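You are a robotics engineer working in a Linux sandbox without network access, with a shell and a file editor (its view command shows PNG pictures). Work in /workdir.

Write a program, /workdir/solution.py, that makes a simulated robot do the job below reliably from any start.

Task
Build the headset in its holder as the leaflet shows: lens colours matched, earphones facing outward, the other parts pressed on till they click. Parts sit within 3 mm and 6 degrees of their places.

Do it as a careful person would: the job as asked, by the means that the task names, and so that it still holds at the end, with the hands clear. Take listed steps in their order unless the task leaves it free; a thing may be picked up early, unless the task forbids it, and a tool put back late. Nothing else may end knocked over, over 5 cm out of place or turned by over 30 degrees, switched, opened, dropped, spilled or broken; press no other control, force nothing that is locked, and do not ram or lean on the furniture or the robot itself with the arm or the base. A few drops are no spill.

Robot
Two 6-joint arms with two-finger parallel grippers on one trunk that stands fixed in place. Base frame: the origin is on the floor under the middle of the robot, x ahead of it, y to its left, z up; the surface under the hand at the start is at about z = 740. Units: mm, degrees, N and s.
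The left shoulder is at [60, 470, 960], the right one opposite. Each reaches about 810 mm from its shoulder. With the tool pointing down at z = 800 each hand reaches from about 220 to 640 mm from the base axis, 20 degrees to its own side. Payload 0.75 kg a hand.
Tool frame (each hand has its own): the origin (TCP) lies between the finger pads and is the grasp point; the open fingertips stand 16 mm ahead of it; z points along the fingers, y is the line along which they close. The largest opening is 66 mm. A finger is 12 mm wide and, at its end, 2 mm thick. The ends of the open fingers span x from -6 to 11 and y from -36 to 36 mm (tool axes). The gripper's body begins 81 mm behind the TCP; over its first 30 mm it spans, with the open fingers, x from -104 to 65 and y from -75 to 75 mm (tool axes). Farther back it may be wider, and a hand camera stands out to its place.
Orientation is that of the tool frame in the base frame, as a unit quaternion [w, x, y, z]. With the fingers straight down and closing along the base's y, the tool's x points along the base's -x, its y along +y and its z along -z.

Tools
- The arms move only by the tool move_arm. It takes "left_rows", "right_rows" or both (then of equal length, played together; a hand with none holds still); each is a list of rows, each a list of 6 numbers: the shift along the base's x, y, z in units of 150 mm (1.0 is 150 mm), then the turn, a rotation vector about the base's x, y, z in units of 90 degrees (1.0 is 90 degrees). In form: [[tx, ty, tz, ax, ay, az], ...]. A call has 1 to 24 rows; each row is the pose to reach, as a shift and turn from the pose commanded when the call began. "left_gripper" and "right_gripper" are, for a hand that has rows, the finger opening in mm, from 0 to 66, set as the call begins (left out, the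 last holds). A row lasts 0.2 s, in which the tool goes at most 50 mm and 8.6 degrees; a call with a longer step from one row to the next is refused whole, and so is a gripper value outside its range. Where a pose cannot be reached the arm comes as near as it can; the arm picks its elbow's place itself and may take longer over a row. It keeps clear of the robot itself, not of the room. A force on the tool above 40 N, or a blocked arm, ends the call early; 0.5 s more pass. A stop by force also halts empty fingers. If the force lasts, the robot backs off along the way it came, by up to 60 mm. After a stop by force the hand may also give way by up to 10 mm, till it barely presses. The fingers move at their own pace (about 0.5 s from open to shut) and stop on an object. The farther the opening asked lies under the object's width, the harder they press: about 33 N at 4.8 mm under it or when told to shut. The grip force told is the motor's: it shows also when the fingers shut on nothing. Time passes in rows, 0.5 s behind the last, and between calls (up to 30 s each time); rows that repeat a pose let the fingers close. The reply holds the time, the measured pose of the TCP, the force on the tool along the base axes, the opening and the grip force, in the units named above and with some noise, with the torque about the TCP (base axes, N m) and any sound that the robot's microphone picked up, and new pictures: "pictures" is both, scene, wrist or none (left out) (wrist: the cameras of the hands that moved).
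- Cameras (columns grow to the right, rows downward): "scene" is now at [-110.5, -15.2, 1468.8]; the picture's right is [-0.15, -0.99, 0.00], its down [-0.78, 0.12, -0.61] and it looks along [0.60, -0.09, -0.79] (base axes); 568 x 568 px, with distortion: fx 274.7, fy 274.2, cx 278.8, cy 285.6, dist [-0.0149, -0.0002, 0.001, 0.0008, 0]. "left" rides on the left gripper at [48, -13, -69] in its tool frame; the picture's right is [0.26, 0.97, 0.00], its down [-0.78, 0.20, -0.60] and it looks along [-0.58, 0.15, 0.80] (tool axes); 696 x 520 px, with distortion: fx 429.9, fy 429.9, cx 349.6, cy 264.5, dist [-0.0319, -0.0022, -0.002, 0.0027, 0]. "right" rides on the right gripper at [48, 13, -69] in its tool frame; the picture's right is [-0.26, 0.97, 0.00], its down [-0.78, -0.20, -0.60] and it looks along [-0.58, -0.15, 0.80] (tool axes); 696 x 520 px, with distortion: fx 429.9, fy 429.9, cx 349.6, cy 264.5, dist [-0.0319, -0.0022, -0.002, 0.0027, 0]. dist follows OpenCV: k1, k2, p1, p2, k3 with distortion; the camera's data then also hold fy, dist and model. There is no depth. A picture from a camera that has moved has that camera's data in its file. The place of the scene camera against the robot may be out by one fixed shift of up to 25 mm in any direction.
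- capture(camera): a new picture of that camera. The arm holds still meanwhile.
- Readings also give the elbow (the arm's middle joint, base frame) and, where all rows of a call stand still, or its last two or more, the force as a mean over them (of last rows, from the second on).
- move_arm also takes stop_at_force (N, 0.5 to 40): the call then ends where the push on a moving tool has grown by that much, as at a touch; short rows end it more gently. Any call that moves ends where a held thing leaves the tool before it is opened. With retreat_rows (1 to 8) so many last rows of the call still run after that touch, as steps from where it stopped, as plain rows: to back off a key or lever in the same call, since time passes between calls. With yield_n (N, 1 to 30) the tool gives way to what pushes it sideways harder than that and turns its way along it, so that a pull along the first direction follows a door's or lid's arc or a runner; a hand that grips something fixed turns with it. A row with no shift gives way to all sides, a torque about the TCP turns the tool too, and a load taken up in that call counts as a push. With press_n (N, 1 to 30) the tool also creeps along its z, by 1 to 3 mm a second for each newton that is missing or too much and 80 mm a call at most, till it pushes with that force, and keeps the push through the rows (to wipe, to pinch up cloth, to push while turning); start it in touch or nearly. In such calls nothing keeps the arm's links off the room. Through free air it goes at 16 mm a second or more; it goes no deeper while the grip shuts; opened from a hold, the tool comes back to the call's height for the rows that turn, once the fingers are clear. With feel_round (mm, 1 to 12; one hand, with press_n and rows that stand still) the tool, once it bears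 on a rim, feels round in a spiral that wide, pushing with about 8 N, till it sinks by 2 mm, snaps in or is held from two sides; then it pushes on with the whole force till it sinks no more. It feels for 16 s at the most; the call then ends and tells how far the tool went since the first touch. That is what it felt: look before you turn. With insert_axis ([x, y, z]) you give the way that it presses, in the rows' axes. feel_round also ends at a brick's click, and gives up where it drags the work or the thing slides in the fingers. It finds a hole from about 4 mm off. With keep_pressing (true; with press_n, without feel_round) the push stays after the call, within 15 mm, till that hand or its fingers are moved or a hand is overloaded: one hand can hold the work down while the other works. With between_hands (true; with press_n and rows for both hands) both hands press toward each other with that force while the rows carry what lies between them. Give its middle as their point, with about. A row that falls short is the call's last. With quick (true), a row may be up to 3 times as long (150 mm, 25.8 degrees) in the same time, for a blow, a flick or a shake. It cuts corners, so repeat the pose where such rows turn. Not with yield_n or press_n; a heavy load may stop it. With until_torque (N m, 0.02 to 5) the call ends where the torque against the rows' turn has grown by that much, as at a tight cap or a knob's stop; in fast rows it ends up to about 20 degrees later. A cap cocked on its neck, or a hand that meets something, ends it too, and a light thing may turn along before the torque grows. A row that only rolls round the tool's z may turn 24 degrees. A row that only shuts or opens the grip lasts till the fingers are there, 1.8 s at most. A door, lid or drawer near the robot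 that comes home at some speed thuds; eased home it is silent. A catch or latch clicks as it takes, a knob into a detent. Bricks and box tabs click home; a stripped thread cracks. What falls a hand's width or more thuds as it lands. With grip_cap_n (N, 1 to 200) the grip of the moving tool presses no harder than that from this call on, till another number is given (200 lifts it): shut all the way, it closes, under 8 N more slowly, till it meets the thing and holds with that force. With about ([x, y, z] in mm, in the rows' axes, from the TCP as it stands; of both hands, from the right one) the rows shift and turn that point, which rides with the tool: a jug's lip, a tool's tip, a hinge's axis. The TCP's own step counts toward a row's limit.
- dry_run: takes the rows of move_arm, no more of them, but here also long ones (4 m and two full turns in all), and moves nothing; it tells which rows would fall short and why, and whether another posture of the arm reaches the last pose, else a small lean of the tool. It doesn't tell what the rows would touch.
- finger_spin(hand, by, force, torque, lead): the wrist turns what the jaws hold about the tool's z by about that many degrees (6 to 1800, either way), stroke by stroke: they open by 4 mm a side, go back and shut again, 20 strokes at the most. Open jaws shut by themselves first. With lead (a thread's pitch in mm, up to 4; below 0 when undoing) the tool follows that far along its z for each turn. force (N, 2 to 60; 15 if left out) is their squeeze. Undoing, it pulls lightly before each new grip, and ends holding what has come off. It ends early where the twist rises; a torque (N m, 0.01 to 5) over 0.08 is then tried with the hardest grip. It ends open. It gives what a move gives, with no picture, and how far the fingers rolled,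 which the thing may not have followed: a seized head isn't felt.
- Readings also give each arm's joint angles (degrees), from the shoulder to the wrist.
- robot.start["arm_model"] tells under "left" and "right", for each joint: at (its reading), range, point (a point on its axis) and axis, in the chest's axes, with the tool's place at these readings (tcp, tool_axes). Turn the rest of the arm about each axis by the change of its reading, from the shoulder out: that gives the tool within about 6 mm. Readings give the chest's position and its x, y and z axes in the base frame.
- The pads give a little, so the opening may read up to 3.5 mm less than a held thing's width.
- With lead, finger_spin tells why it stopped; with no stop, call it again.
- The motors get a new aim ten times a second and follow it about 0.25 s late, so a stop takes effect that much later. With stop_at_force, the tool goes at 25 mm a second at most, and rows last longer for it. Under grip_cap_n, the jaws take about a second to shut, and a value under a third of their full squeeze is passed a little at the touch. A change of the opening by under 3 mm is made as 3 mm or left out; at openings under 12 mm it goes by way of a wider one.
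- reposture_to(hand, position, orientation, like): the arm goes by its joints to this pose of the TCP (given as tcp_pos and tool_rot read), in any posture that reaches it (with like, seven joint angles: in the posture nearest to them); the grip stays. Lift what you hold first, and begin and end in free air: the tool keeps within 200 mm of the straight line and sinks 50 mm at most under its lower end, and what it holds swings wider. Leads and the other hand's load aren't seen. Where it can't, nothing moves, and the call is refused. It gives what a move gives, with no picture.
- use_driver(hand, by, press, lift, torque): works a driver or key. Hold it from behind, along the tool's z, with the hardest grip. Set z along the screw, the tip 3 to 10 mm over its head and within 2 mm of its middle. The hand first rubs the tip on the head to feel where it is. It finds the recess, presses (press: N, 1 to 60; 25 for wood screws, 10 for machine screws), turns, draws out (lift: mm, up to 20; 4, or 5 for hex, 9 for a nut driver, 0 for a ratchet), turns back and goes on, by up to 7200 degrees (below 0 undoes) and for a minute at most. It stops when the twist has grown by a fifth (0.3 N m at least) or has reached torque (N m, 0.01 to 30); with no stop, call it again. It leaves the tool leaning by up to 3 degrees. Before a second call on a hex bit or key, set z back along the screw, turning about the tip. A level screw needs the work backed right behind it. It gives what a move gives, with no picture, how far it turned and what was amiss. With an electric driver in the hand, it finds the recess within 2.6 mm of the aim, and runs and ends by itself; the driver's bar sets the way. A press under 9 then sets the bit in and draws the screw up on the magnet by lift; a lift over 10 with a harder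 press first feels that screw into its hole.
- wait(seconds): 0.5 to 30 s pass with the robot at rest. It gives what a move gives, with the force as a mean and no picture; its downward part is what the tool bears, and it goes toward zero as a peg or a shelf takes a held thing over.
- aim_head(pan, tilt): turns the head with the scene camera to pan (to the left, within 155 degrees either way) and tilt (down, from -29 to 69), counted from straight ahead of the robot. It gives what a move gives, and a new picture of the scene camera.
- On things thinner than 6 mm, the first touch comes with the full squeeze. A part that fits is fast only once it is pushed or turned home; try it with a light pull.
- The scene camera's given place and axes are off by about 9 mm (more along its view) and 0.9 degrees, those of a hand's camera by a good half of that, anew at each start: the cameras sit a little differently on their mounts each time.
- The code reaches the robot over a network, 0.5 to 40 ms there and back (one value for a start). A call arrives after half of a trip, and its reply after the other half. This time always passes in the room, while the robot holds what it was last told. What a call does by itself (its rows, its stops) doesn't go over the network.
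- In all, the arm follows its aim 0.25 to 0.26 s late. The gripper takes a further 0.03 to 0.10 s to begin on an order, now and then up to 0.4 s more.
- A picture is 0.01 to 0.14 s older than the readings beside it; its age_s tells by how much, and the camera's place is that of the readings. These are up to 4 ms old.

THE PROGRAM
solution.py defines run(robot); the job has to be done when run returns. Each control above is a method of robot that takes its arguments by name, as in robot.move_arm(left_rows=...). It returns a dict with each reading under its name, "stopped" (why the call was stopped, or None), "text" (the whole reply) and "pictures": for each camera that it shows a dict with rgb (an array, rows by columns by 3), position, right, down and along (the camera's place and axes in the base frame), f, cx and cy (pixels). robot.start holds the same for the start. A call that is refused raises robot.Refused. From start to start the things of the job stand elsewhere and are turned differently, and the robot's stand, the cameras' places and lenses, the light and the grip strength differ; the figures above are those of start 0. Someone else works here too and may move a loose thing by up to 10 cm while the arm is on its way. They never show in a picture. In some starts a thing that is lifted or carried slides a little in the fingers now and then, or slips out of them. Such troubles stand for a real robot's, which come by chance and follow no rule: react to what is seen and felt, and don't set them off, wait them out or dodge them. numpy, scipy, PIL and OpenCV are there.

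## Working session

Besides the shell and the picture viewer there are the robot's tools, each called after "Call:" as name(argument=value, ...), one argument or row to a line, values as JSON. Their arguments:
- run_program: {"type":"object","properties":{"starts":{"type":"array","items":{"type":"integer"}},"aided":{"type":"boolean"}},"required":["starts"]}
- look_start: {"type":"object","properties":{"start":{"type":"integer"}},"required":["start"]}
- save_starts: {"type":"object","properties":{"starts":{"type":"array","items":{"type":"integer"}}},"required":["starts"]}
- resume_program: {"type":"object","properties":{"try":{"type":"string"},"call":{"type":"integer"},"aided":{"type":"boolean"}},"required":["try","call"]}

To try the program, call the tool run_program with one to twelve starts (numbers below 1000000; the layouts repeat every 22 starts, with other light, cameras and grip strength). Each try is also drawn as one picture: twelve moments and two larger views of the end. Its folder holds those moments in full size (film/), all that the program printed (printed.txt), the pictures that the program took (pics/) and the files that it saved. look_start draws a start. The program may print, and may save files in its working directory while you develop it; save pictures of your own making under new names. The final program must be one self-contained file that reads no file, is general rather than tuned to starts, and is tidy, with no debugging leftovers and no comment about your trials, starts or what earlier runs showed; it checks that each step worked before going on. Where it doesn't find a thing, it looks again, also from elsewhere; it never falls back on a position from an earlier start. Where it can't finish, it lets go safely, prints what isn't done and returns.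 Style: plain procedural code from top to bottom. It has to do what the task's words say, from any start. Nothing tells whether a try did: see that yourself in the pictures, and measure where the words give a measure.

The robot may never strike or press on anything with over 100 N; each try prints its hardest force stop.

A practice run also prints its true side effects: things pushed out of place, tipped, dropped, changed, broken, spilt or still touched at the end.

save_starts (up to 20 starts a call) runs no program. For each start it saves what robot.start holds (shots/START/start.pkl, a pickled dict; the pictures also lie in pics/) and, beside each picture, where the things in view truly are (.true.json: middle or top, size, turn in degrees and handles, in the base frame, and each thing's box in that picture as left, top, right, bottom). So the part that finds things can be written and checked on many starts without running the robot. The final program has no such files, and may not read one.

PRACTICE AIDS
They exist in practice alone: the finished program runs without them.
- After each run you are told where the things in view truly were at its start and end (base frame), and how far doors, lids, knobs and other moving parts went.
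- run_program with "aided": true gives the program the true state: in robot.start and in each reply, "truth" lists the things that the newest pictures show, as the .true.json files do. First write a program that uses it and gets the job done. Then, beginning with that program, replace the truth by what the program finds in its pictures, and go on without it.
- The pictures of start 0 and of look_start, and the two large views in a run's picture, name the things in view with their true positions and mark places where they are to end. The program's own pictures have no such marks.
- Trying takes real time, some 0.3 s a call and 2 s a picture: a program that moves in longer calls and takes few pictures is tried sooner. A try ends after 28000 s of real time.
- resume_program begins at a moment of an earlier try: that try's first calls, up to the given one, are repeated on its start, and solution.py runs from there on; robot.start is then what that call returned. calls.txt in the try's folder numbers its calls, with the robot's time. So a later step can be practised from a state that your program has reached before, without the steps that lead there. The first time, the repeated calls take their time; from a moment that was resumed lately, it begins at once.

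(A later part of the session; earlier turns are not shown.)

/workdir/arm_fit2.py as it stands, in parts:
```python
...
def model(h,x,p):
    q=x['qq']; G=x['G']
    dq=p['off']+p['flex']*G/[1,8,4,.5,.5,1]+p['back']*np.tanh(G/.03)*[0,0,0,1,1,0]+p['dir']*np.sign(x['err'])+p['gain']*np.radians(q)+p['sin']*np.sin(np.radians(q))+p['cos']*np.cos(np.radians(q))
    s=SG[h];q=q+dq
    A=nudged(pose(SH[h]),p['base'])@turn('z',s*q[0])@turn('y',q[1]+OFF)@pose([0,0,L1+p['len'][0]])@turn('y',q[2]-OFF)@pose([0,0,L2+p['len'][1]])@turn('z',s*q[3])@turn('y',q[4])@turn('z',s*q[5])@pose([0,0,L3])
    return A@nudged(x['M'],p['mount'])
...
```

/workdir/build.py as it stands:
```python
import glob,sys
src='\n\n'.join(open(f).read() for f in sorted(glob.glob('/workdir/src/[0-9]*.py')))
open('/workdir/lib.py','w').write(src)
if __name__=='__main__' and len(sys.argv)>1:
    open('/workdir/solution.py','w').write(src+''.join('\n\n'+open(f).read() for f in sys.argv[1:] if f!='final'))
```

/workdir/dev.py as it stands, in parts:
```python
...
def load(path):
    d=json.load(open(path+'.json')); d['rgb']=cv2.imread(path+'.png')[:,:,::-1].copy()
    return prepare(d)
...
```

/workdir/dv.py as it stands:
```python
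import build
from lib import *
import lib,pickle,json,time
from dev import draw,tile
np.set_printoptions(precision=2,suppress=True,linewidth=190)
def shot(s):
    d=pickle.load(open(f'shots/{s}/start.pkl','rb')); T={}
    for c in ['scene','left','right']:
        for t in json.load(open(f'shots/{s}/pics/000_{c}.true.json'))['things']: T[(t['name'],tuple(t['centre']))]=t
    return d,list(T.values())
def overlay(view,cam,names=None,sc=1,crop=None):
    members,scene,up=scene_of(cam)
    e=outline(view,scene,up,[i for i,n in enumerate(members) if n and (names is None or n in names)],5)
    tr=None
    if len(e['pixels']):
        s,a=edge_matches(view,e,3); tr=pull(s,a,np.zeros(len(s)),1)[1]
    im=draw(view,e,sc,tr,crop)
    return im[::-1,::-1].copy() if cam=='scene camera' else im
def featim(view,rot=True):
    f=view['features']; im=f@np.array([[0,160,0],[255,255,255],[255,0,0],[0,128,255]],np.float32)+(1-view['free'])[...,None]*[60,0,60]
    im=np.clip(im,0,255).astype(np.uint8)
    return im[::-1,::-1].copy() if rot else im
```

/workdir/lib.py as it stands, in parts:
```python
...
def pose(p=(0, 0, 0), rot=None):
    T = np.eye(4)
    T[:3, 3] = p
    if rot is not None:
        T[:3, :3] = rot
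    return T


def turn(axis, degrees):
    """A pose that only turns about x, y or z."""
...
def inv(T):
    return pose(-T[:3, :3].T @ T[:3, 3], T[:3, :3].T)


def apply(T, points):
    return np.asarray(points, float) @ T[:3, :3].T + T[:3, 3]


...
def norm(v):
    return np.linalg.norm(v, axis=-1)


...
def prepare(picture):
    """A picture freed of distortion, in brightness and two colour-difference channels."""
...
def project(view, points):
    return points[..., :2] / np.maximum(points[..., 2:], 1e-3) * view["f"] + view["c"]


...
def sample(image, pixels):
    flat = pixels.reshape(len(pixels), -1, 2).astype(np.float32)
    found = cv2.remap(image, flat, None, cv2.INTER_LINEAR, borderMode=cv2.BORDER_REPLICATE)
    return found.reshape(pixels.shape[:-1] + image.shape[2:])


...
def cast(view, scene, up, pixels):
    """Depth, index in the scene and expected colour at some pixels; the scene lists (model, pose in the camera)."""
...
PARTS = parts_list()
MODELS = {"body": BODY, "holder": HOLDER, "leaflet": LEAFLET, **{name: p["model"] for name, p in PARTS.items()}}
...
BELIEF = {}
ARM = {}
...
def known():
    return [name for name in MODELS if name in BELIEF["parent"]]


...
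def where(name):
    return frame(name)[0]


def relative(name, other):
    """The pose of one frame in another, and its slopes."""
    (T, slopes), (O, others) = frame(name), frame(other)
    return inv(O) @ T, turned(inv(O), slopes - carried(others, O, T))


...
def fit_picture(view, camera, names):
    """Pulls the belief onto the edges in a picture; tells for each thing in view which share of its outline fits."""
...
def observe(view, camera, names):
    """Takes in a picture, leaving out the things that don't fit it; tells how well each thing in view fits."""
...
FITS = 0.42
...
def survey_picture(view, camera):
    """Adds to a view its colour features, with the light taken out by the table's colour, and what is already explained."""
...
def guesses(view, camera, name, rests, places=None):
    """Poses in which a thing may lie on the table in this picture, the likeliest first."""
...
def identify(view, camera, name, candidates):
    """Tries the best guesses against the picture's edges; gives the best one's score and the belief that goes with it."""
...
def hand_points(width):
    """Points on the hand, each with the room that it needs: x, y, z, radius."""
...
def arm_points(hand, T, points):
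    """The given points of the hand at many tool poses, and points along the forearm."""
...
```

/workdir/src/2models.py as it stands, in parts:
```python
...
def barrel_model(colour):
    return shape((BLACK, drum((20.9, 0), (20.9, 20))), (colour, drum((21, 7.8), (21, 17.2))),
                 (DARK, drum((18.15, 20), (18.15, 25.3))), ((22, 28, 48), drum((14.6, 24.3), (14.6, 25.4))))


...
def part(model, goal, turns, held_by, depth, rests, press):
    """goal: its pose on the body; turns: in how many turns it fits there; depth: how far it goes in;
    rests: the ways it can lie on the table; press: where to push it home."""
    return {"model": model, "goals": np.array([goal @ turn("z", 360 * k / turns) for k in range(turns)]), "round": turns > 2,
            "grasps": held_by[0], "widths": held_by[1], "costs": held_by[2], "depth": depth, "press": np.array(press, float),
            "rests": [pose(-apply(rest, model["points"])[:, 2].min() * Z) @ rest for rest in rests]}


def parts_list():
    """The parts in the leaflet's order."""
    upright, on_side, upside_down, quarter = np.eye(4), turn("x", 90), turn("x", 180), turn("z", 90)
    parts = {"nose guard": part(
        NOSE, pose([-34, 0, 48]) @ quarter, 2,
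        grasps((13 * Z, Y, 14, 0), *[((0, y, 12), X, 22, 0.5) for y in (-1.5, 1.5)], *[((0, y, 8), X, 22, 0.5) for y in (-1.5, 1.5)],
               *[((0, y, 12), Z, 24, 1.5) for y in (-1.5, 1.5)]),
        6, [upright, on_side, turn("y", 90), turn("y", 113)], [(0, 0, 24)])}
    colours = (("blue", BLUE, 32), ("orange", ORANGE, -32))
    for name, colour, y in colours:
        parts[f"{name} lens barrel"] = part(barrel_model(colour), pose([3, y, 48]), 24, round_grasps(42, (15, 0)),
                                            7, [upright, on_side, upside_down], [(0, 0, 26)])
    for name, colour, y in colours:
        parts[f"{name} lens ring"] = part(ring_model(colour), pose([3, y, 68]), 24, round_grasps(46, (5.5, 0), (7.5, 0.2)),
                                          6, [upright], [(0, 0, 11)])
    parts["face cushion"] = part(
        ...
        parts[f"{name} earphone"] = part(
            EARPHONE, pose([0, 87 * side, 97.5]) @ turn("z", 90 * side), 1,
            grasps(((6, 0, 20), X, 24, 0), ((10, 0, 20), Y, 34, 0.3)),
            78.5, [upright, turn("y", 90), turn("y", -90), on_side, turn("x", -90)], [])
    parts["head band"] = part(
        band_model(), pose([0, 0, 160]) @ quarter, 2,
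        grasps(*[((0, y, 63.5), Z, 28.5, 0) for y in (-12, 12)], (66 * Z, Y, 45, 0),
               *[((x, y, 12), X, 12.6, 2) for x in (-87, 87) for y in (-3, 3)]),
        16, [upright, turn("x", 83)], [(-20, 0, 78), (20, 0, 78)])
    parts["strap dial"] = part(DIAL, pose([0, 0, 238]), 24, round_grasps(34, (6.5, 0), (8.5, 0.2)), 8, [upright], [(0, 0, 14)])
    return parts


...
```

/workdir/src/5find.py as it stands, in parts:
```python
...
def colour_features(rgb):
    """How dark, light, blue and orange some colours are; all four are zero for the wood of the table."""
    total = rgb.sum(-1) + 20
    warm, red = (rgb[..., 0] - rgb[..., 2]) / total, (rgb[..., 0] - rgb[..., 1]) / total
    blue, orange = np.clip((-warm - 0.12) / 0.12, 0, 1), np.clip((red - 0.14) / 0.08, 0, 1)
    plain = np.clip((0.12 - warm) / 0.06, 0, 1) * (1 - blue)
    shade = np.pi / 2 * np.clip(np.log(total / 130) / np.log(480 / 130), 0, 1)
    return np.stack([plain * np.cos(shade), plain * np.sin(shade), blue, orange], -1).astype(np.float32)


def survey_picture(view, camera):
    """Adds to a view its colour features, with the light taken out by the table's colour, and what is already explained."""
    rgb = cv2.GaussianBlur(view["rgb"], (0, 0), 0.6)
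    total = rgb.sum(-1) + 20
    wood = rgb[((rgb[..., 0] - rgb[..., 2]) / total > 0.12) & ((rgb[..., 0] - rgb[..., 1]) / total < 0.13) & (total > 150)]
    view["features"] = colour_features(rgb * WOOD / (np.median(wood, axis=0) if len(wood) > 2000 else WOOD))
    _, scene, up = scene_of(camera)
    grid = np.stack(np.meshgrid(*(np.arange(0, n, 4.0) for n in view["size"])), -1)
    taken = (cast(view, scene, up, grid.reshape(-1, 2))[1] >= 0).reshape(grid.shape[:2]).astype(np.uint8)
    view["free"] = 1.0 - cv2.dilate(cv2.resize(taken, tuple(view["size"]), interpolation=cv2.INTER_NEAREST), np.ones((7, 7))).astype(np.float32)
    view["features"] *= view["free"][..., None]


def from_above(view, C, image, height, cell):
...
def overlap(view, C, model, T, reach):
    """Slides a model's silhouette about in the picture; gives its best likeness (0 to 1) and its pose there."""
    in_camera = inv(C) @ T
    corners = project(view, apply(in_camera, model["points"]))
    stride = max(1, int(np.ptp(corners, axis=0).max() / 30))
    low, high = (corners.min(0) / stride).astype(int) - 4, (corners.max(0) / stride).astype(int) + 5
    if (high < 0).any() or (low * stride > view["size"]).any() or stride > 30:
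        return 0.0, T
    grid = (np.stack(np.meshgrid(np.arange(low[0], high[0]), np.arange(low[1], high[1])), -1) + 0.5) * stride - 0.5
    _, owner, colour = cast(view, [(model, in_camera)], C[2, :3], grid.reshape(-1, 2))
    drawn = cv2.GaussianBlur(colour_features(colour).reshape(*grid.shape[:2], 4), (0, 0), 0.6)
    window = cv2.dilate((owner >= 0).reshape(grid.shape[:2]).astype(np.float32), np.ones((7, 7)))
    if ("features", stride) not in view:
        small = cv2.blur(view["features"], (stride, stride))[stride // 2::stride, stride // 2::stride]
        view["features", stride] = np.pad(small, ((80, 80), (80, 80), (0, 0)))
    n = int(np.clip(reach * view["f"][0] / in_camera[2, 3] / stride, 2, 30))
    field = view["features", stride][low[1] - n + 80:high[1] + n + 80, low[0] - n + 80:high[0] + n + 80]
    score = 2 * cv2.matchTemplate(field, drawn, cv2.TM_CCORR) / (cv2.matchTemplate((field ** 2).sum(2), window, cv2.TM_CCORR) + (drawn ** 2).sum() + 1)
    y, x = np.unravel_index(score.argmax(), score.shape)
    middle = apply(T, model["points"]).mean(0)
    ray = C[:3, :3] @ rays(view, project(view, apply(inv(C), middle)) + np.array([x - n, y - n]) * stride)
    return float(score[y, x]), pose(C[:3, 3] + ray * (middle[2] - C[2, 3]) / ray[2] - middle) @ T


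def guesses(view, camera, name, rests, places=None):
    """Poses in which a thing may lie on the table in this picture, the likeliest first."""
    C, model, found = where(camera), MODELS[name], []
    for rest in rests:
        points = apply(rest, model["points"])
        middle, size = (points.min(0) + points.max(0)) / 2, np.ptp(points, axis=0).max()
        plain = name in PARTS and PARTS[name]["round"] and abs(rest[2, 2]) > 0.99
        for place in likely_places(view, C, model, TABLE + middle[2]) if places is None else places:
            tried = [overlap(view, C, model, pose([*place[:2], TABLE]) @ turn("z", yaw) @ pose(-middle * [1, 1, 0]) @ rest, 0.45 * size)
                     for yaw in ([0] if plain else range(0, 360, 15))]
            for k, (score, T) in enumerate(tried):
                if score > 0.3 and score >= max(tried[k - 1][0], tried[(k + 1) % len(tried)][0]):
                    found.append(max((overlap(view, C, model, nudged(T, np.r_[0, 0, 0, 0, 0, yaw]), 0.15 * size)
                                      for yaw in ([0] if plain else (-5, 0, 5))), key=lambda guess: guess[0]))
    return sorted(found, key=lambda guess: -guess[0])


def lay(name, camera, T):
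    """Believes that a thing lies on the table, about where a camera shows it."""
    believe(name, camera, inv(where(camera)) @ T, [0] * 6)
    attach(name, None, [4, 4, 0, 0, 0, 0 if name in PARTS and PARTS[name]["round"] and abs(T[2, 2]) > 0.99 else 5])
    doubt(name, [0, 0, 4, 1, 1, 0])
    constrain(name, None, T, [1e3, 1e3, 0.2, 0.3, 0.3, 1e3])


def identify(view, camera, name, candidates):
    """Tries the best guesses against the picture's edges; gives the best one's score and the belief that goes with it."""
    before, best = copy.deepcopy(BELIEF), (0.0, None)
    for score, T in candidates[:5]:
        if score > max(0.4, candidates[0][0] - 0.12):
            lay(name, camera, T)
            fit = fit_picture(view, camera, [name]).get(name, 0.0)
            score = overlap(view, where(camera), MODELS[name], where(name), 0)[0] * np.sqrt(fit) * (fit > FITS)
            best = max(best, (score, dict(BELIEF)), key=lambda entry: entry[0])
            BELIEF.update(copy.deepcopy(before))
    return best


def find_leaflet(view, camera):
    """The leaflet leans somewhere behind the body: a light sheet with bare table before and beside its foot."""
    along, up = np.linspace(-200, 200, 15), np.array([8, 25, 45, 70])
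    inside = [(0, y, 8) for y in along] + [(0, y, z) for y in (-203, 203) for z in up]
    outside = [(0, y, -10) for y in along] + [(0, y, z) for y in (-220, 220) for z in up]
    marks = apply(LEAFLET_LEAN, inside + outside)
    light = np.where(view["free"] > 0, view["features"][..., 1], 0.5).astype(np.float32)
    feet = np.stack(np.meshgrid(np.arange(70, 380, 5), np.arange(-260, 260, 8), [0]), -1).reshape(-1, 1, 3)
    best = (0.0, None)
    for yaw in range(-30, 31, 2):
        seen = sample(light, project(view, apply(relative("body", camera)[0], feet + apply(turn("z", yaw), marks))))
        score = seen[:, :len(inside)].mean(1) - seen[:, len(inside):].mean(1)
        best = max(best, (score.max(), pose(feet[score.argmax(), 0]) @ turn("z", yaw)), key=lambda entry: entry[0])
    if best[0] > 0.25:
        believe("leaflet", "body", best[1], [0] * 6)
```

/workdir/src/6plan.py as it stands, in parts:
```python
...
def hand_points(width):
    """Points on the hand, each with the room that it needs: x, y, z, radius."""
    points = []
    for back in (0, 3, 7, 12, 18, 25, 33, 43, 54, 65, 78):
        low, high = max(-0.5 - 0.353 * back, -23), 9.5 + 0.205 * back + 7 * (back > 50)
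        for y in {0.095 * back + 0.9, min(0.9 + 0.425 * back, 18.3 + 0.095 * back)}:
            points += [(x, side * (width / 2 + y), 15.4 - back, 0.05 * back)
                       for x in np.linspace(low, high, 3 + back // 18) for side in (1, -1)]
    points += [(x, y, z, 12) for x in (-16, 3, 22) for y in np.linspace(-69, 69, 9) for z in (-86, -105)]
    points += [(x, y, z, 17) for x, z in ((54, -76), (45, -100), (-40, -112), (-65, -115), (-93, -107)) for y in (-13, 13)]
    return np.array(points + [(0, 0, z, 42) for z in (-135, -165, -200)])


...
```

```bash
cd /workdir; cat runs/008_start0/pics/017_left.json | head -c 700; echo; ls runs/008_start0; cat >> dv.py <<'E'
import glob,cv2
def load_run(run):
    """log entries, and for each capture call number its view"""
    L=pickle.load(open(f'runs/{run}/log.pkl','rb'))
    files={c:sorted(glob.glob(f'runs/{run}/pics/*_{c}.png'),key=lambda f:int(f.split('/')[-1].split('_')[0])) for c in('left','right','scene')}
    pics={}
    for e in L:
        if e[0]=='call':
            for c,p in (e[4].get('pictures') or {}).items():
                if files[c]: pics[e[1],c]=(files[c].pop(0),p)
    def view(n,c):
        c=c.split()[0]
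        while (n,c) not in pics: n-=1
        f,p=pics[n,c]; return prepare({**p,'rgb':cv2.imread(f)[...,::-1]})
    return L,view
def restore(st):
    B,A=copy.deepcopy(st); B['cov']=B['cov'].astype(float); BELIEF.clear(); BELIEF.update(B); ARM.clear(); ARM.update(A)
def truths(L,n=10**9):
    T={}
    for e in L:
        if e[0]=='call' and e[1]<=n:
            for t in e[4].get('truth') or []: T[t['name'],tuple(np.round(np.array(t['centre'])/8))]=t
    return list(T.values())
def centre(name):
    p=MODELS[name]['points']; return apply(where(name),(p.min(0)+p.max(0))/2)
E
cat > t_det.py <<'E'
from dv import *
import sys
for s in sys.argv[1:]:
    L,V=load_run(f'008_start{s}'); TR=truths(L,50)
    for e in L:
        if e[0]=='observe' and e[2]!='scene camera' and len(e[3])>1 and e[1]<50:
            restore(e[4]); cam=e[2]; v=V(e[1],cam); t0=time.time(); observe(v,cam,e[3]); t1=time.time(); survey_picture(v,cam)
            out=[]
            for name,p in PARTS.items():
                if 'strap arm' in name or name=='right earphone': continue
                g=guesses(v,cam,name,[r for r in p['rests']][:2 if name in('nose guard','head band') else 1][-1:])
                if not g: continue
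                sc,B=identify(v,cam,name,g)
                if sc>0:
                    keep=dict(BELIEF); BELIEF.update(B); c=centre(name); BELIEF.update(keep)
                    t=min(TR,key=lambda t:norm(c-t['centre']))
                    out.append(f"{name[:12]} {g[0][0]:.2f} {sc:.2f} "+('OK' if t['name'] in name and norm(c-t['centre'])<20 else '**'+t['name'][:10])+f" {norm(c-t['centre']):.0f}")
            print(s,e[1],f'{t1-t0:.1f}s {time.time()-t1:.1f}s',' | '.join(out))
E
OMP_NUM_THREADS=1 python3 t_det.py 0 1 > v/a.txt & OMP_NUM_THREADS=1 python3 t_det.py 3 18 > v/b.txt; wait; cat v/a.txt v/b.txt
```

```text
{"position": [493.0, -27.4, 992.0], "right": [-0.978, 0.012, 0.2082], "down": [-0.0402, 0.9688, -0.2447], "along": [-0.2046, -0.2476, -0.947], "f": 429.9, "cx": 349.6, "cy": 264.5, "fy": 429.9, "dist": [-0.0319, -0.0022, -0.002, 0.0027, 0], "model": "radial", "age_s": 0.054}
calls.txt
film
film.png
log.pkl
notes.txt
pics
printed.txt
solution.py
0 12 0.6s 3.0s nose guard 0.89 0.58 **strap dial 8 | face cushion 0.43 0.31 OK 10 | left earphon 0.77 0.61 OK 5 | strap dial 0.87 0.80 OK 5
0 14 0.3s 2.1s nose guard 0.83 0.73 OK 9 | left earphon 0.76 0.63 OK 8
0 16 0.2s 2.3s blue lens ba 0.66 0.59 OK 5 | orange lens  0.44 0.31 **blue lens  6 | left earphon 0.76 0.63 OK 6
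0 18 0.1s 3.7s nose guard 0.77 0.53 **face cushi 85 | blue lens ba 0.71 0.64 OK 8 | orange lens  0.60 0.53 OK 8 | blue lens ri 0.67 0.61 OK 9 | orange lens  0.98 0.82 OK 9 | face cushion 0.81 0.64 OK 8 | left earphon 0.88 0.73 OK 8
0 20 0.0s 3.7s blue lens ba 0.73 0.65 OK 7 | orange lens  0.60 0.42 **blue lens  7 | blue lens ri 0.65 0.59 OK 7 | face cushion 0.84 0.64 OK 7
0 22 0.0s 3.2s blue lens ba 0.57 0.51 OK 6 | orange lens  0.56 0.43 **blue lens  6
0 24 0.1s 2.0s blue lens ba 0.50 0.43 OK 7 | left earphon 0.81 0.67 OK 7
0 34 0.6s 3.3s nose guard 0.96 0.72 OK 4 | blue lens ba 0.44 0.34 **orange len 5 | orange lens  0.54 0.50 OK 5 | face cushion 0.63 0.48 OK 6 | left earphon 0.81 0.52 **orange len 8 | strap dial 0.66 0.42 **orange len 7
0 36 0.2s 3.2s orange lens  0.55 0.45 OK 4 | orange lens  0.99 0.84 OK 5 | strap dial 0.91 0.78 OK 3
0 38 0.2s 4.4s nose guard 0.81 0.54 OK 5 | orange lens  0.62 0.54 OK 6 | left earphon 0.81 0.74 OK 5 | strap dial 0.78 0.50 **orange len 29
0 40 0.1s 3.8s nose guard 0.89 0.55 **strap dial 9 | orange lens  0.55 0.48 OK 5 | orange lens  0.80 0.72 OK 6 | face cushion 0.46 0.35 OK 5 | left earphon 0.70 0.49 **orange len 175 | strap dial 0.92 0.83 OK 4
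0 42 0.0s 2.2s head band 0.70 0.52 OK 3
0 44 0.0s 2.4s head band 0.85 0.62 OK 3
0 46 0.1s 2.0s left earphon 0.76 0.69 OK 4 | strap dial 0.96 0.81 OK 4
1 12 1.1s 2.4s nose guard 0.89 0.82 OK 6 | head band 0.83 0.65 OK 17
1 14 0.4s 1.9s nose guard 0.84 0.56 **strap dial 13 | left earphon 0.84 0.59 **earphone 110 | strap dial 0.90 0.83 OK 11
1 16 0.3s 3.0s nose guard 0.75 0.48 OK 8 | orange lens  0.91 0.78 OK 10
1 18 0.1s 3.9s nose guard 0.84 0.54 **face cushi 69 | blue lens ba 0.54 0.34 **orange len 9 | orange lens  0.54 0.42 OK 9 | orange lens  0.67 0.56 OK 10
1 20 0.0s 3.6s blue lens ba 0.45 0.35 OK 8 | orange lens  0.45 0.31 **blue lens  8
1 22 0.0s 4.2s orange lens  0.59 0.52 OK 9 | blue lens ri 0.72 0.64 OK 8 | orange lens  0.91 0.80 OK 10 | face cushion 0.74 0.55 OK 9 | strap dial 0.87 0.59 **orange len 16
1 24 0.1s 2.5s nose guard 0.95 0.83 OK 9 | blue lens ri 0.73 0.66 OK 8 | orange lens  0.94 0.80 OK 9 | strap dial 0.92 0.85 OK 10
1 34 0.7s 3.3s nose guard 0.91 0.82 OK 7 | orange lens  0.46 0.37 OK 7 | face cushion 0.55 0.41 OK 7
1 36 0.3s 4.0s nose guard 0.94 0.75 OK 7 | blue lens ba 0.55 0.48 OK 7 | orange lens  0.63 0.56 OK 6 | orange lens  0.72 0.62 OK 6 | face cushion 0.51 0.40 OK 7 | strap dial 0.81 0.54 **orange len 11
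1 38 0.2s 1.3s orange lens  0.81 0.66 OK 6
1 40 0.1s 3.3s nose guard 0.85 0.59 **short divi 35 | orange lens  0.48 0.40 OK 5 | strap dial 0.92 0.84 OK 4
1 42 0.0s 3.0s left earphon 0.75 0.48 **earphone 153
1 44 0.0s 3.3s nose guard 0.84 0.57 **short divi 38
1 46 0.1s 2.0s nose guard 0.87 0.57 **strap dial 10 | head band 0.96 0.78 OK 6 | strap dial 0.81 0.68 OK 5
3 12 0.6s 2.3s nose guard 0.87 0.77 OK 5 | blue lens ri 0.66 0.59 OK 5 | left earphon 0.71 0.57 OK 5 | head band 0.52 0.41 OK 6 | strap dial 0.84 0.55 **head band 85
3 14 0.4s 2.1s nose guard 0.91 0.56 **strap dial 10 | blue lens ba 0.53 0.39 **orange len 6 | orange lens  0.54 0.46 OK 6 | blue lens ri 0.67 0.57 OK 7 | orange lens  0.93 0.83 OK 8 | strap dial 0.79 0.73 OK 8
3 16 0.2s 2.4s blue lens ba 0.42 0.21 **orange len 6 | orange lens  0.46 0.37 OK 6 | left earphon 0.66 0.51 OK 6
3 18 0.1s 3.6s blue lens ba 0.63 0.56 OK 5 | orange lens  0.57 0.50 OK 6 | face cushion 0.66 0.49 OK 5 | left earphon 0.85 0.70 OK 4
3 20 0.0s 4.6s blue lens ba 0.51 0.41 OK 7 | orange lens  0.51 0.41 **blue lens  7
3 22 0.0s 3.6s blue lens ba 0.53 0.47 **orange len 7 | orange lens  0.53 0.48 OK 7 | face cushion 0.56 0.42 OK 7
3 24 0.1s 3.0s blue lens ba 0.49 0.36 **orange len 6 | orange lens  0.55 0.49 OK 6 | blue lens ri 0.72 0.63 OK 6 | face cushion 0.47 0.35 OK 6
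3 34 0.6s 2.2s nose guard 0.60 0.40 **earphone 30 | blue lens ri 0.71 0.65 OK 8 | left earphon 0.67 0.48 OK 8 | strap dial 0.48 0.28 **face cushi 74
3 36 0.3s 3.1s blue lens ba 0.52 0.46 OK 5 | orange lens  0.52 0.30 **blue lens  6 | blue lens ri 0.61 0.53 OK 6
3 38 0.2s 2.8s nose guard 0.89 0.79 OK 7 | left earphon 0.80 0.67 OK 7 | head band 0.89 0.77 OK 7
3 40 0.1s 2.8s orange lens  0.83 0.70 OK 6 | left earphon 0.80 0.60 OK 7 | strap dial 0.96 0.86 OK 7
3 42 0.0s 2.2s 
3 44 0.0s 3.0s left earphon 0.84 0.53 **short divi 36 | head band 0.69 0.49 OK 8
3 46 0.1s 2.4s nose guard 0.95 0.84 OK 8 | left earphon 0.77 0.69 OK 7 | head band 0.86 0.72 OK 8
18 12 0.5s 3.0s nose guard 0.88 0.79 OK 7 | blue lens ba 0.51 0.37 **orange len 6 | orange lens  0.66 0.58 OK 6 | strap dial 0.64 0.51 OK 8
18 14 0.3s 3.4s nose guard 0.93 0.83 OK 5 | orange lens  0.98 0.87 OK 4 | face cushion 0.48 0.32 OK 9
18 16 0.2s 3.9s nose guard 0.94 0.86 OK 5 | orange lens  0.64 0.58 OK 6 | blue lens ri 0.58 0.52 OK 6 | face cushion 0.76 0.50 OK 5
18 18 0.1s 4.2s blue lens ba 0.61 0.55 OK 4 | orange lens  0.52 0.37 **blue lens  5 | blue lens ri 0.63 0.58 OK 5
18 20 0.0s 3.9s blue lens ba 0.53 0.45 OK 6 | orange lens  0.51 0.38 **blue lens  6 | face cushion 0.47 0.33 OK 7
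18 22 0.0s 3.1s blue lens ba 0.53 0.42 **orange len 7 | orange lens  0.54 0.49 OK 6
18 24 0.1s 2.9s nose guard 0.94 0.85 OK 5 | blue lens ba 0.50 0.37 **orange len 6 | orange lens  0.68 0.61 OK 6 | face cushion 0.46 0.33 OK 5
18 34 0.7s 3.3s nose guard 0.92 0.83 OK 7 | orange lens  0.49 0.38 OK 7 | face cushion 0.68 0.51 OK 7
18 36 0.4s 3.8s nose guard 0.95 0.83 OK 6 | blue lens ba 0.57 0.48 OK 4 | orange lens  0.46 0.29 **blue lens  4 | blue lens ri 0.62 0.56 OK 5 | face cushion 0.50 0.38 OK 4
18 38 0.2s 2.0s nose guard 0.75 0.57 OK 4
18 40 0.1s 4.3s nose guard 0.92 0.54 **strap dial 3 | orange lens  0.93 0.84 OK 4 | head band 0.66 0.49 OK 6 | strap dial 0.89 0.79 OK 4
18 42 0.0s 2.6s orange lens  0.87 0.76 OK 3 | strap dial 0.96 0.85 OK 5
18 44 0.0s 3.8s head band 0.88 0.69 OK 6 | strap dial 0.85 0.48 **long divid 33
18 46 0.1s 2.3s head band 0.74 0.65 OK 6
```

```bash
cd /workdir; cat > t_f3.py <<'E'
from dv import *
ims=[]
for s,n in ((3,22),(18,22),(1,20)):
    L,V=load_run(f'008_start{s}')
    e=[e for e in L if e[0]=='observe' and e[1]==n][0]
    restore(e[4]); cam=e[2]; v=V(e[1],cam); observe(v,cam,e[3]); survey_picture(v,cam)
    ims+=[np.clip(v['rgb'],0,255).astype(np.uint8)[...,::-1],featim(v,False)]
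cv2.imwrite('v/a.png',np.vstack([np.hstack(ims[k:k+2]) for k in (0,2,4)]))
E
OMP_NUM_THREADS=1 python3 t_f3.py
```

```text
(no output)
```

View /workdir/v/a.png

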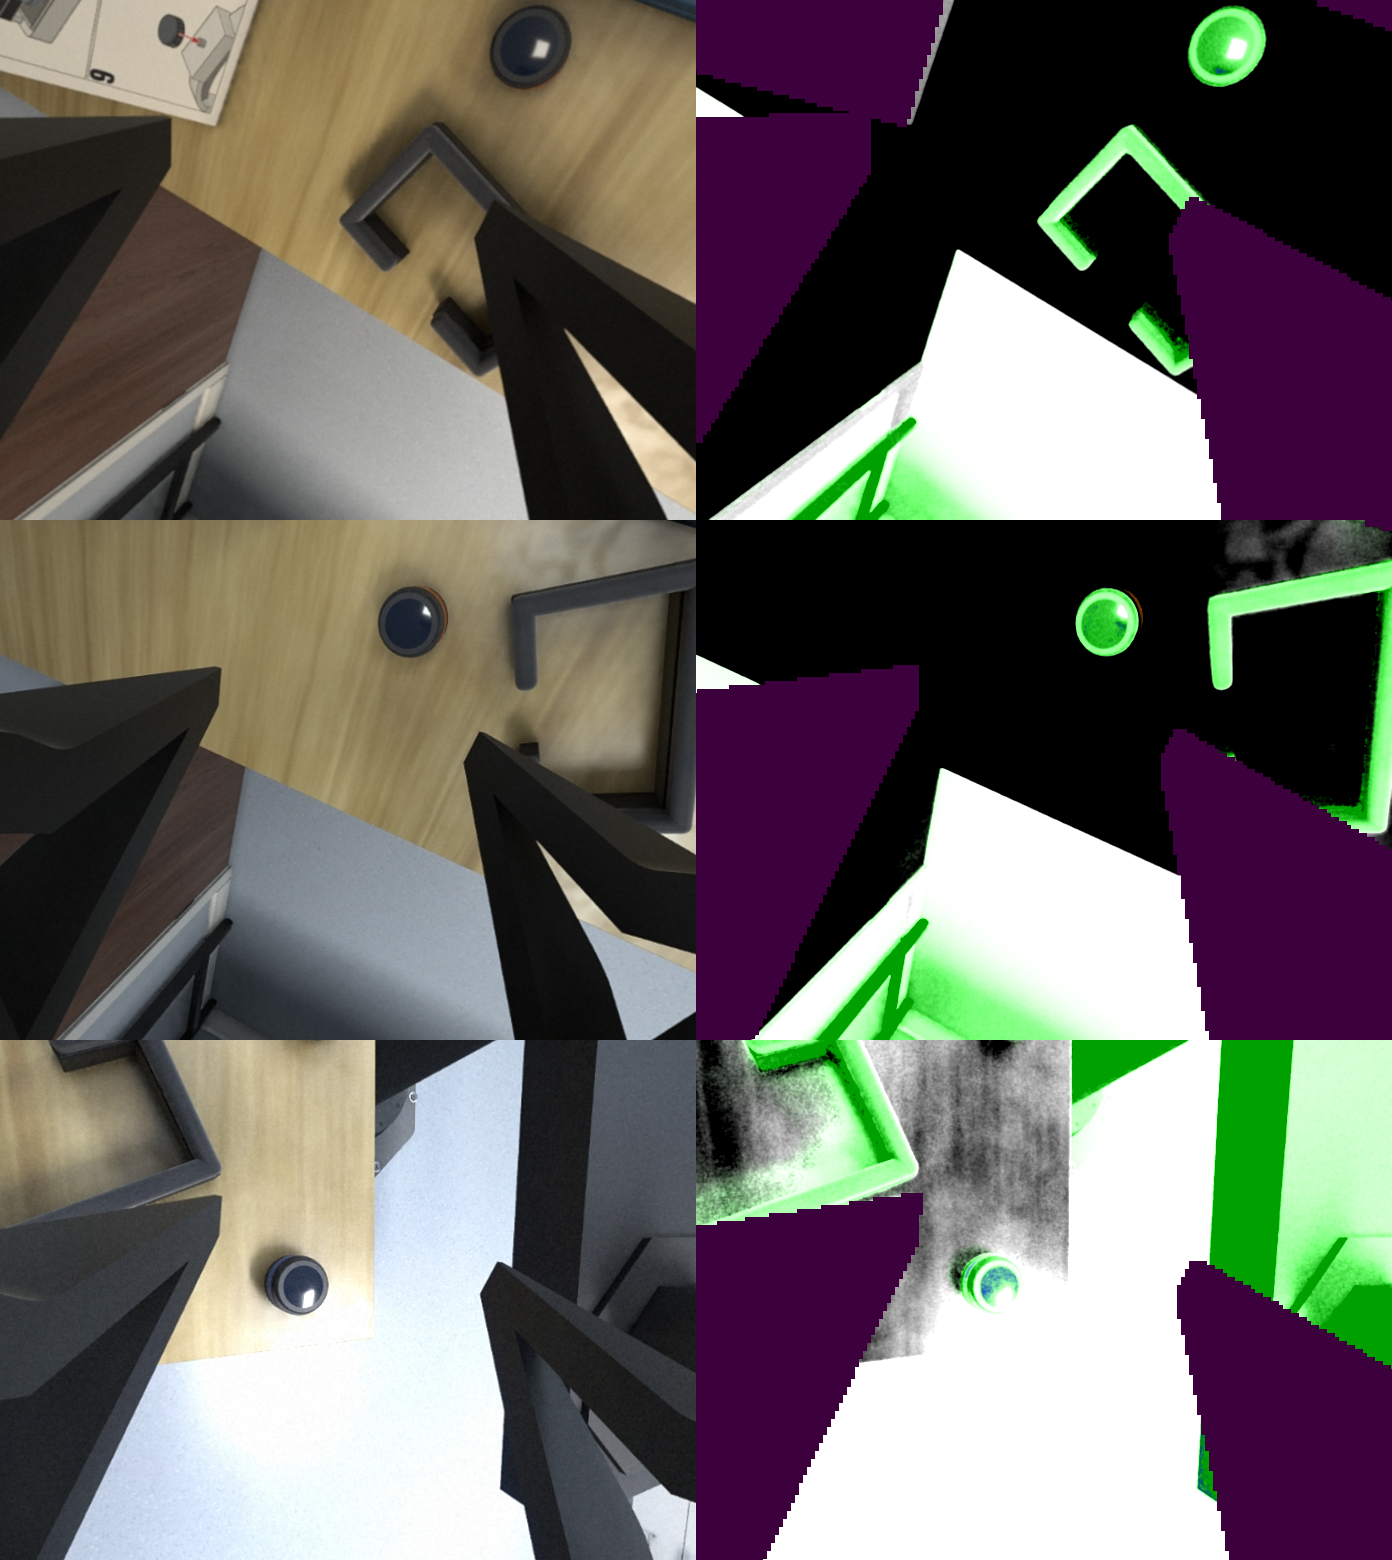

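```bash
cd /workdir; cat > t_hand.py <<'E'
from dv import *
ims=[]
for s in (0,3):
  L,V=load_run(f'008_start{s}')
  for e in L:
    if e[0]=='observe' and e[1]>100:
        restore(e[4]); cam=e[2]; v=V(e[1],cam); observe(v,cam,e[3])
        im=np.clip(255*(v['rgb']/255)**.5,0,255).astype(np.uint8)[...,::-1].copy()
        P=arm_points('right',where('right'),hand_points(30)); C=apply(inv(where(cam)),P[:,:3]); px=project(v,C)
        for p,c,r in zip(px,C,P[:,3]): cv2.circle(im,tuple(int(x) for x in p),int(max(1,r*v['f'][0]/c[2])),(0,255,0),1)
        ims.append(im[::-1,::-1])
cv2.imwrite('v/a.png',np.vstack([np.hstack(ims[k:k+2]) for k in (0,2,4)]))
E
OMP_NUM_THREADS=1 python3 t_hand.py
```

```text
(no output)
```

View /workdir/v/a.png

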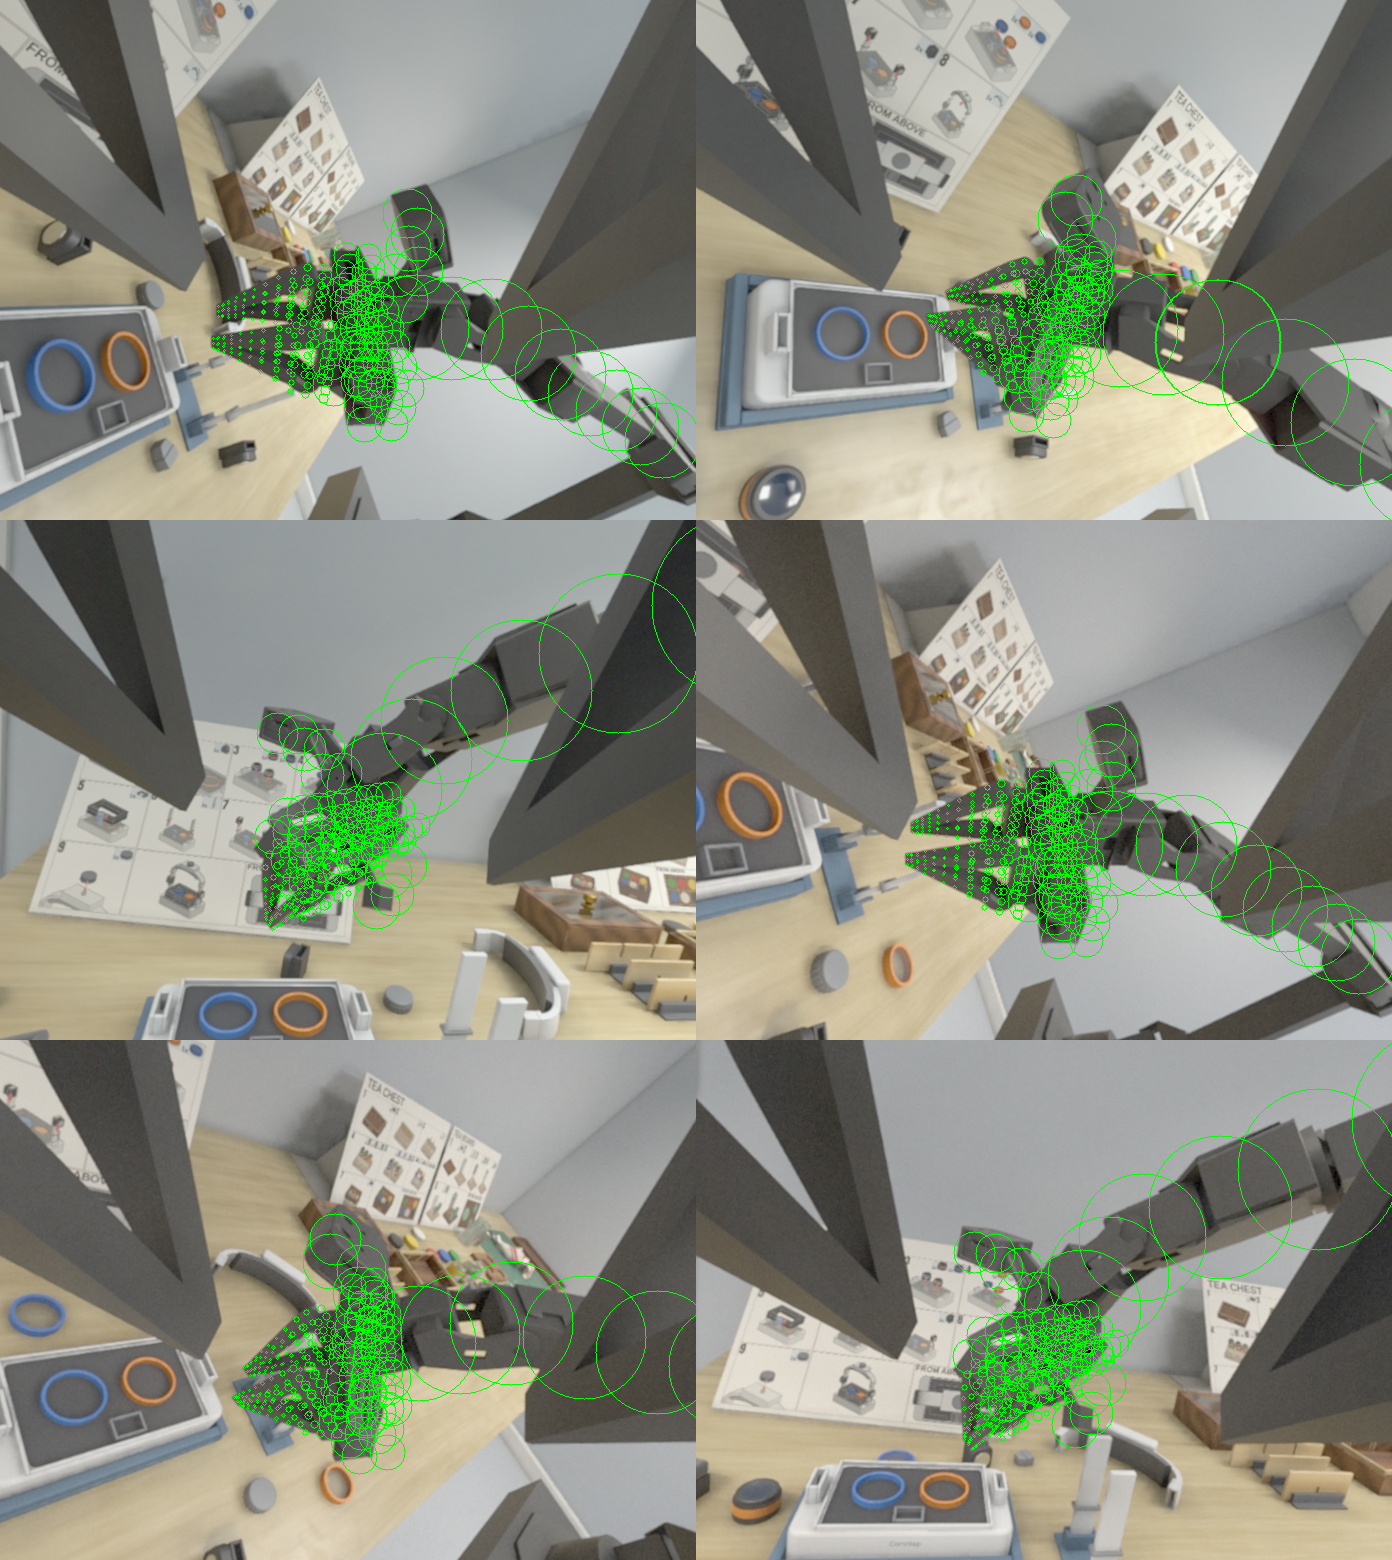

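```bash
cd /workdir; python3 - <<'E'
import re
p='src/5find.py'; s=open(p).read()
s=s.replace("plain = np.clip((0.12 - warm) / 0.06, 0, 1) * (1 - blue)","plain = np.clip(np.maximum((0.12 - warm) / 0.06, (200 - total) / 60), 0, 1) * (1 - blue) * (1 - orange)")
s=s.replace("wood = rgb[((rgb[..., 0] - rgb[..., 2]) / total > 0.12) & ((rgb[..., 0] - rgb[..., 1]) / total < 0.13) & (total > 150)]","wood = rgb[((rgb[..., 0] - rgb[..., 2]) / total > 0.07) & ((rgb[..., 0] - rgb[..., 1]) / total < 0.11) & (total > 170)]")
s=s.replace("""    view["features"] *= view["free"][..., None]
""","""    view["features"] *= view["free"][..., None]
    view["small"] = {}
""")
s=s.replace("""    if ("features", stride) not in view:""","""    if stride not in view["small"]:""").replace("""view["features", stride]""","""view["small"][stride]""")
a=s.index("def identify"); b=s.index("def find_leaflet")
s=s[:a]+'''def colour_shows(view, camera, name):
    """Whether the picture has blue or orange where a lens part should have it."""
    T = relative(name, camera)[0]
    corners = project(view, apply(T, MODELS[name]["points"]))
    pixels = np.stack(np.meshgrid(*np.linspace(corners.min(0), corners.max(0), 50).T), -1).reshape(-1, 2)
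    drawn = colour_features(cast(view, [(MODELS[name], T)], where(camera)[2, :3], pixels)[2])[:, 2:]
    return (drawn * sample(view["features"], pixels[None])[0, :, 2:]).sum() > 0.25 * drawn.sum() + 15


def identify(view, camera, name, candidates):
    """Tries the best guesses against the picture's edges; gives the best one's score and pose."""
    before, best = copy.deepcopy(BELIEF), (0.0, None)
    for score, T in candidates[:5]:
        if score > max(0.4, candidates[0][0] - 0.12):
            lay(name, camera, T)
            fit = fit_picture(view, camera, [name]).get(name, 0.0)
            if fit > FITS and ("lens" not in name or colour_shows(view, camera, name)):
                score = overlap(view, where(camera), MODELS[name], where(name), 0)[0] * np.sqrt(fit)
                best = max(best, (score, where(name)), key=lambda entry: entry[0])
            BELIEF.update(copy.deepcopy(before))
    return best


def spot_parts(view, camera, names, enough, any_way_up=False):
    """Adds to the belief those of the named parts that a picture shows clearly enough."""
    survey_picture(view, camera)
    found = [(*identify(view, camera, name, guesses(view, camera, name, PARTS[name]["rests"][:None if any_way_up else 1])), name)
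             for name in names if name not in known()]
    taken = []
    for score, T, name in sorted(found, key=lambda entry: -entry[0]):
        if score > enough and all(norm(middle(name, T) - place) > 25 for place in taken):
            lay(name, camera, T)
            fit_picture(view, camera, [name])
            taken.append(middle(name, T))


'''+s[b:]
s=s.replace('''def lay(name, camera, T):''','''def middle(name, T):
    points = MODELS[name]["points"]
    return apply(T, (points.min(0) + points.max(0)) / 2)


def lay(name, camera, T):''')
s=s.replace("middle = apply(T, model[\"points\"]).mean(0)","centre = apply(T, model[\"points\"]).mean(0)").replace("apply(inv(C), middle))","apply(inv(C), centre))").replace("ray * (middle[2] - C[2, 3]) / ray[2] - middle)","ray * (centre[2] - C[2, 3]) / ray[2] - centre)")
s=s.replace("middle, size = (points","centre, size = (points").replace("TABLE + middle[2]","TABLE + centre[2]").replace("pose(-middle * [1, 1, 0])","pose(-centre * [1, 1, 0])")
open(p,'w').write(s)
p='src/2models.py'; s=open(p).read()
s=s.replace("(22, 28, 48)","(34, 38, 52)").replace("6, [upright, on_side, turn(\"y\", 90), turn(\"y\", 113)]","6, [on_side, upright, turn(\"y\", 90), turn(\"y\", 113)]").replace("16, [upright, turn(\"x\", 83)]","16, [turn(\"x\", 83), upright]")
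s=s.replace("rests: the ways it can lie on the table;","rests: the ways it can lie on the table, the usual one first;")
open(p,'w').write(s)
p='src/6plan.py'; s=open(p).read()
s=s.replace("(-65, -115), (-93, -107))","(-65, -118), (-93, -107), (-95, -122))")
open(p,'w').write(s)
E
cat > t_det.py <<'E'
from dv import *
import sys
for s in sys.argv[1:]:
    L,V=load_run(f'008_start{s}'); TR=truths(L,50)
    for e in L:
        if e[0]=='observe' and e[2]!='scene camera' and len(e[3])>1 and e[1]<50:
            restore(e[4]); cam=e[2]; v=V(e[1],cam); t0=time.time(); observe(v,cam,e[3]); t1=time.time(); survey_picture(v,cam)
            out=[]
            for name,p in PARTS.items():
                if 'strap arm' in name or name=='right earphone': continue
                g=guesses(v,cam,name,p['rests'][:1])
                sc,T=identify(v,cam,name,g)
                if sc>0:
                    c=middle(name,T)
                    t=min(TR,key=lambda t:norm(c-t['centre']))
                    out.append((name,sc,t['name'] in name and norm(c-t['centre'])<20,s,e[1]))
            for o in out: print(*o,sep=';')
E
OMP_NUM_THREADS=1 python3 t_det.py 0 1 2 > v/a.txt & OMP_NUM_THREADS=1 python3 t_det.py 3 18 8 > v/b.txt; wait; cat > t_sum.py <<'E'
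import collections,sys
D=collections.defaultdict(lambda:collections.defaultdict(list)); F=collections.defaultdict(list)
for l in sys.stdin:
    n,sc,ok,s,c=l.strip().split(';')
    (D[n][s] if ok=='True' else F[n]).append(round(float(sc),2) if ok=='True' else (round(float(sc),2),s,c))
for n in D: print(n,{s:sorted(v)[::-1][:3] for s,v in D[n].items()},'\n    FALSE',sorted(F[n])[::-1][:6])
E
cat v/a.txt v/b.txt | python3 t_sum.py
```

```text
orange lens barrel {'0': [0.85, 0.83, 0.81], '1': [0.78, 0.76, 0.76], '2': [0.82, 0.81, 0.77], '3': [0.83, 0.79, 0.6], '18': [0.85, 0.83, 0.82], '8': [0.85, 0.83, 0.64]} 
    FALSE []
face cushion {'0': [0.72, 0.68, 0.62], '1': [0.64, 0.44, 0.42], '2': [0.71, 0.44, 0.37], '3': [0.67, 0.48, 0.43], '18': [0.63, 0.61, 0.58], '8': [0.64, 0.6, 0.6]} 
    FALSE [(0.43, '3', '16')]
left earphone {'0': [0.89, 0.87, 0.85], '1': [0.78, 0.75, 0.74], '2': [0.88, 0.83, 0.82], '3': [0.82, 0.8, 0.77], '18': [0.82, 0.82], '8': [0.87, 0.8, 0.73]} 
    FALSE [(0.62, '2', '36'), (0.61, '8', '36'), (0.6, '3', '44'), (0.59, '0', '36'), (0.58, '1', '34'), (0.57, '8', '20')]
strap dial {'0': [0.84, 0.81, 0.8], '1': [0.86, 0.83, 0.82], '2': [0.79, 0.78, 0.75], '3': [0.86, 0.77], '18': [0.82, 0.8, 0.49], '8': [0.87, 0.86, 0.85]} 
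    FALSE [(0.56, '1', '22'), (0.53, '3', '12'), (0.51, '1', '36'), (0.48, '0', '38'), (0.45, '3', '36'), (0.41, '2', '34')]
nose guard {'0': [0.73, 0.72, 0.67], '1': [0.81, 0.79, 0.78], '2': [0.83, 0.81, 0.8], '3': [0.84, 0.8, 0.79], '18': [0.85, 0.84, 0.82], '8': [0.68, 0.54]} 
    FALSE [(0.6, '1', '40'), (0.58, '8', '24'), (0.58, '1', '46'), (0.58, '0', '12'), (0.56, '18', '40'), (0.55, '1', '44')]
blue lens barrel {'0': [0.81, 0.8, 0.79], '1': [0.56], '3': [0.83], '18': [0.77, 0.68], '8': [0.77, 0.68]} 
    FALSE []
blue lens ring {'0': [0.61, 0.58], '1': [0.63, 0.61], '2': [0.52, 0.48, 0.36], '3': [0.65, 0.63, 0.59], '18': [0.55, 0.48, 0.48], '8': [0.65, 0.63, 0.55]} 
    FALSE []
orange lens ring {'0': [0.83, 0.82, 0.71], '1': [0.8, 0.8, 0.79], '2': [0.86, 0.84, 0.55], '3': [0.81, 0.71], '18': [0.86, 0.85, 0.75], '8': [0.83, 0.82, 0.44]} 
    FALSE [(0.36, '2', '38')]
head band {'0': [0.62, 0.52], '1': [0.73, 0.59, 0.57], '2': [0.69, 0.65, 0.53], '3': [0.78, 0.78, 0.48], '18': [0.69, 0.65, 0.64], '8': [0.8, 0.76, 0.74]} 
    FALSE []
```

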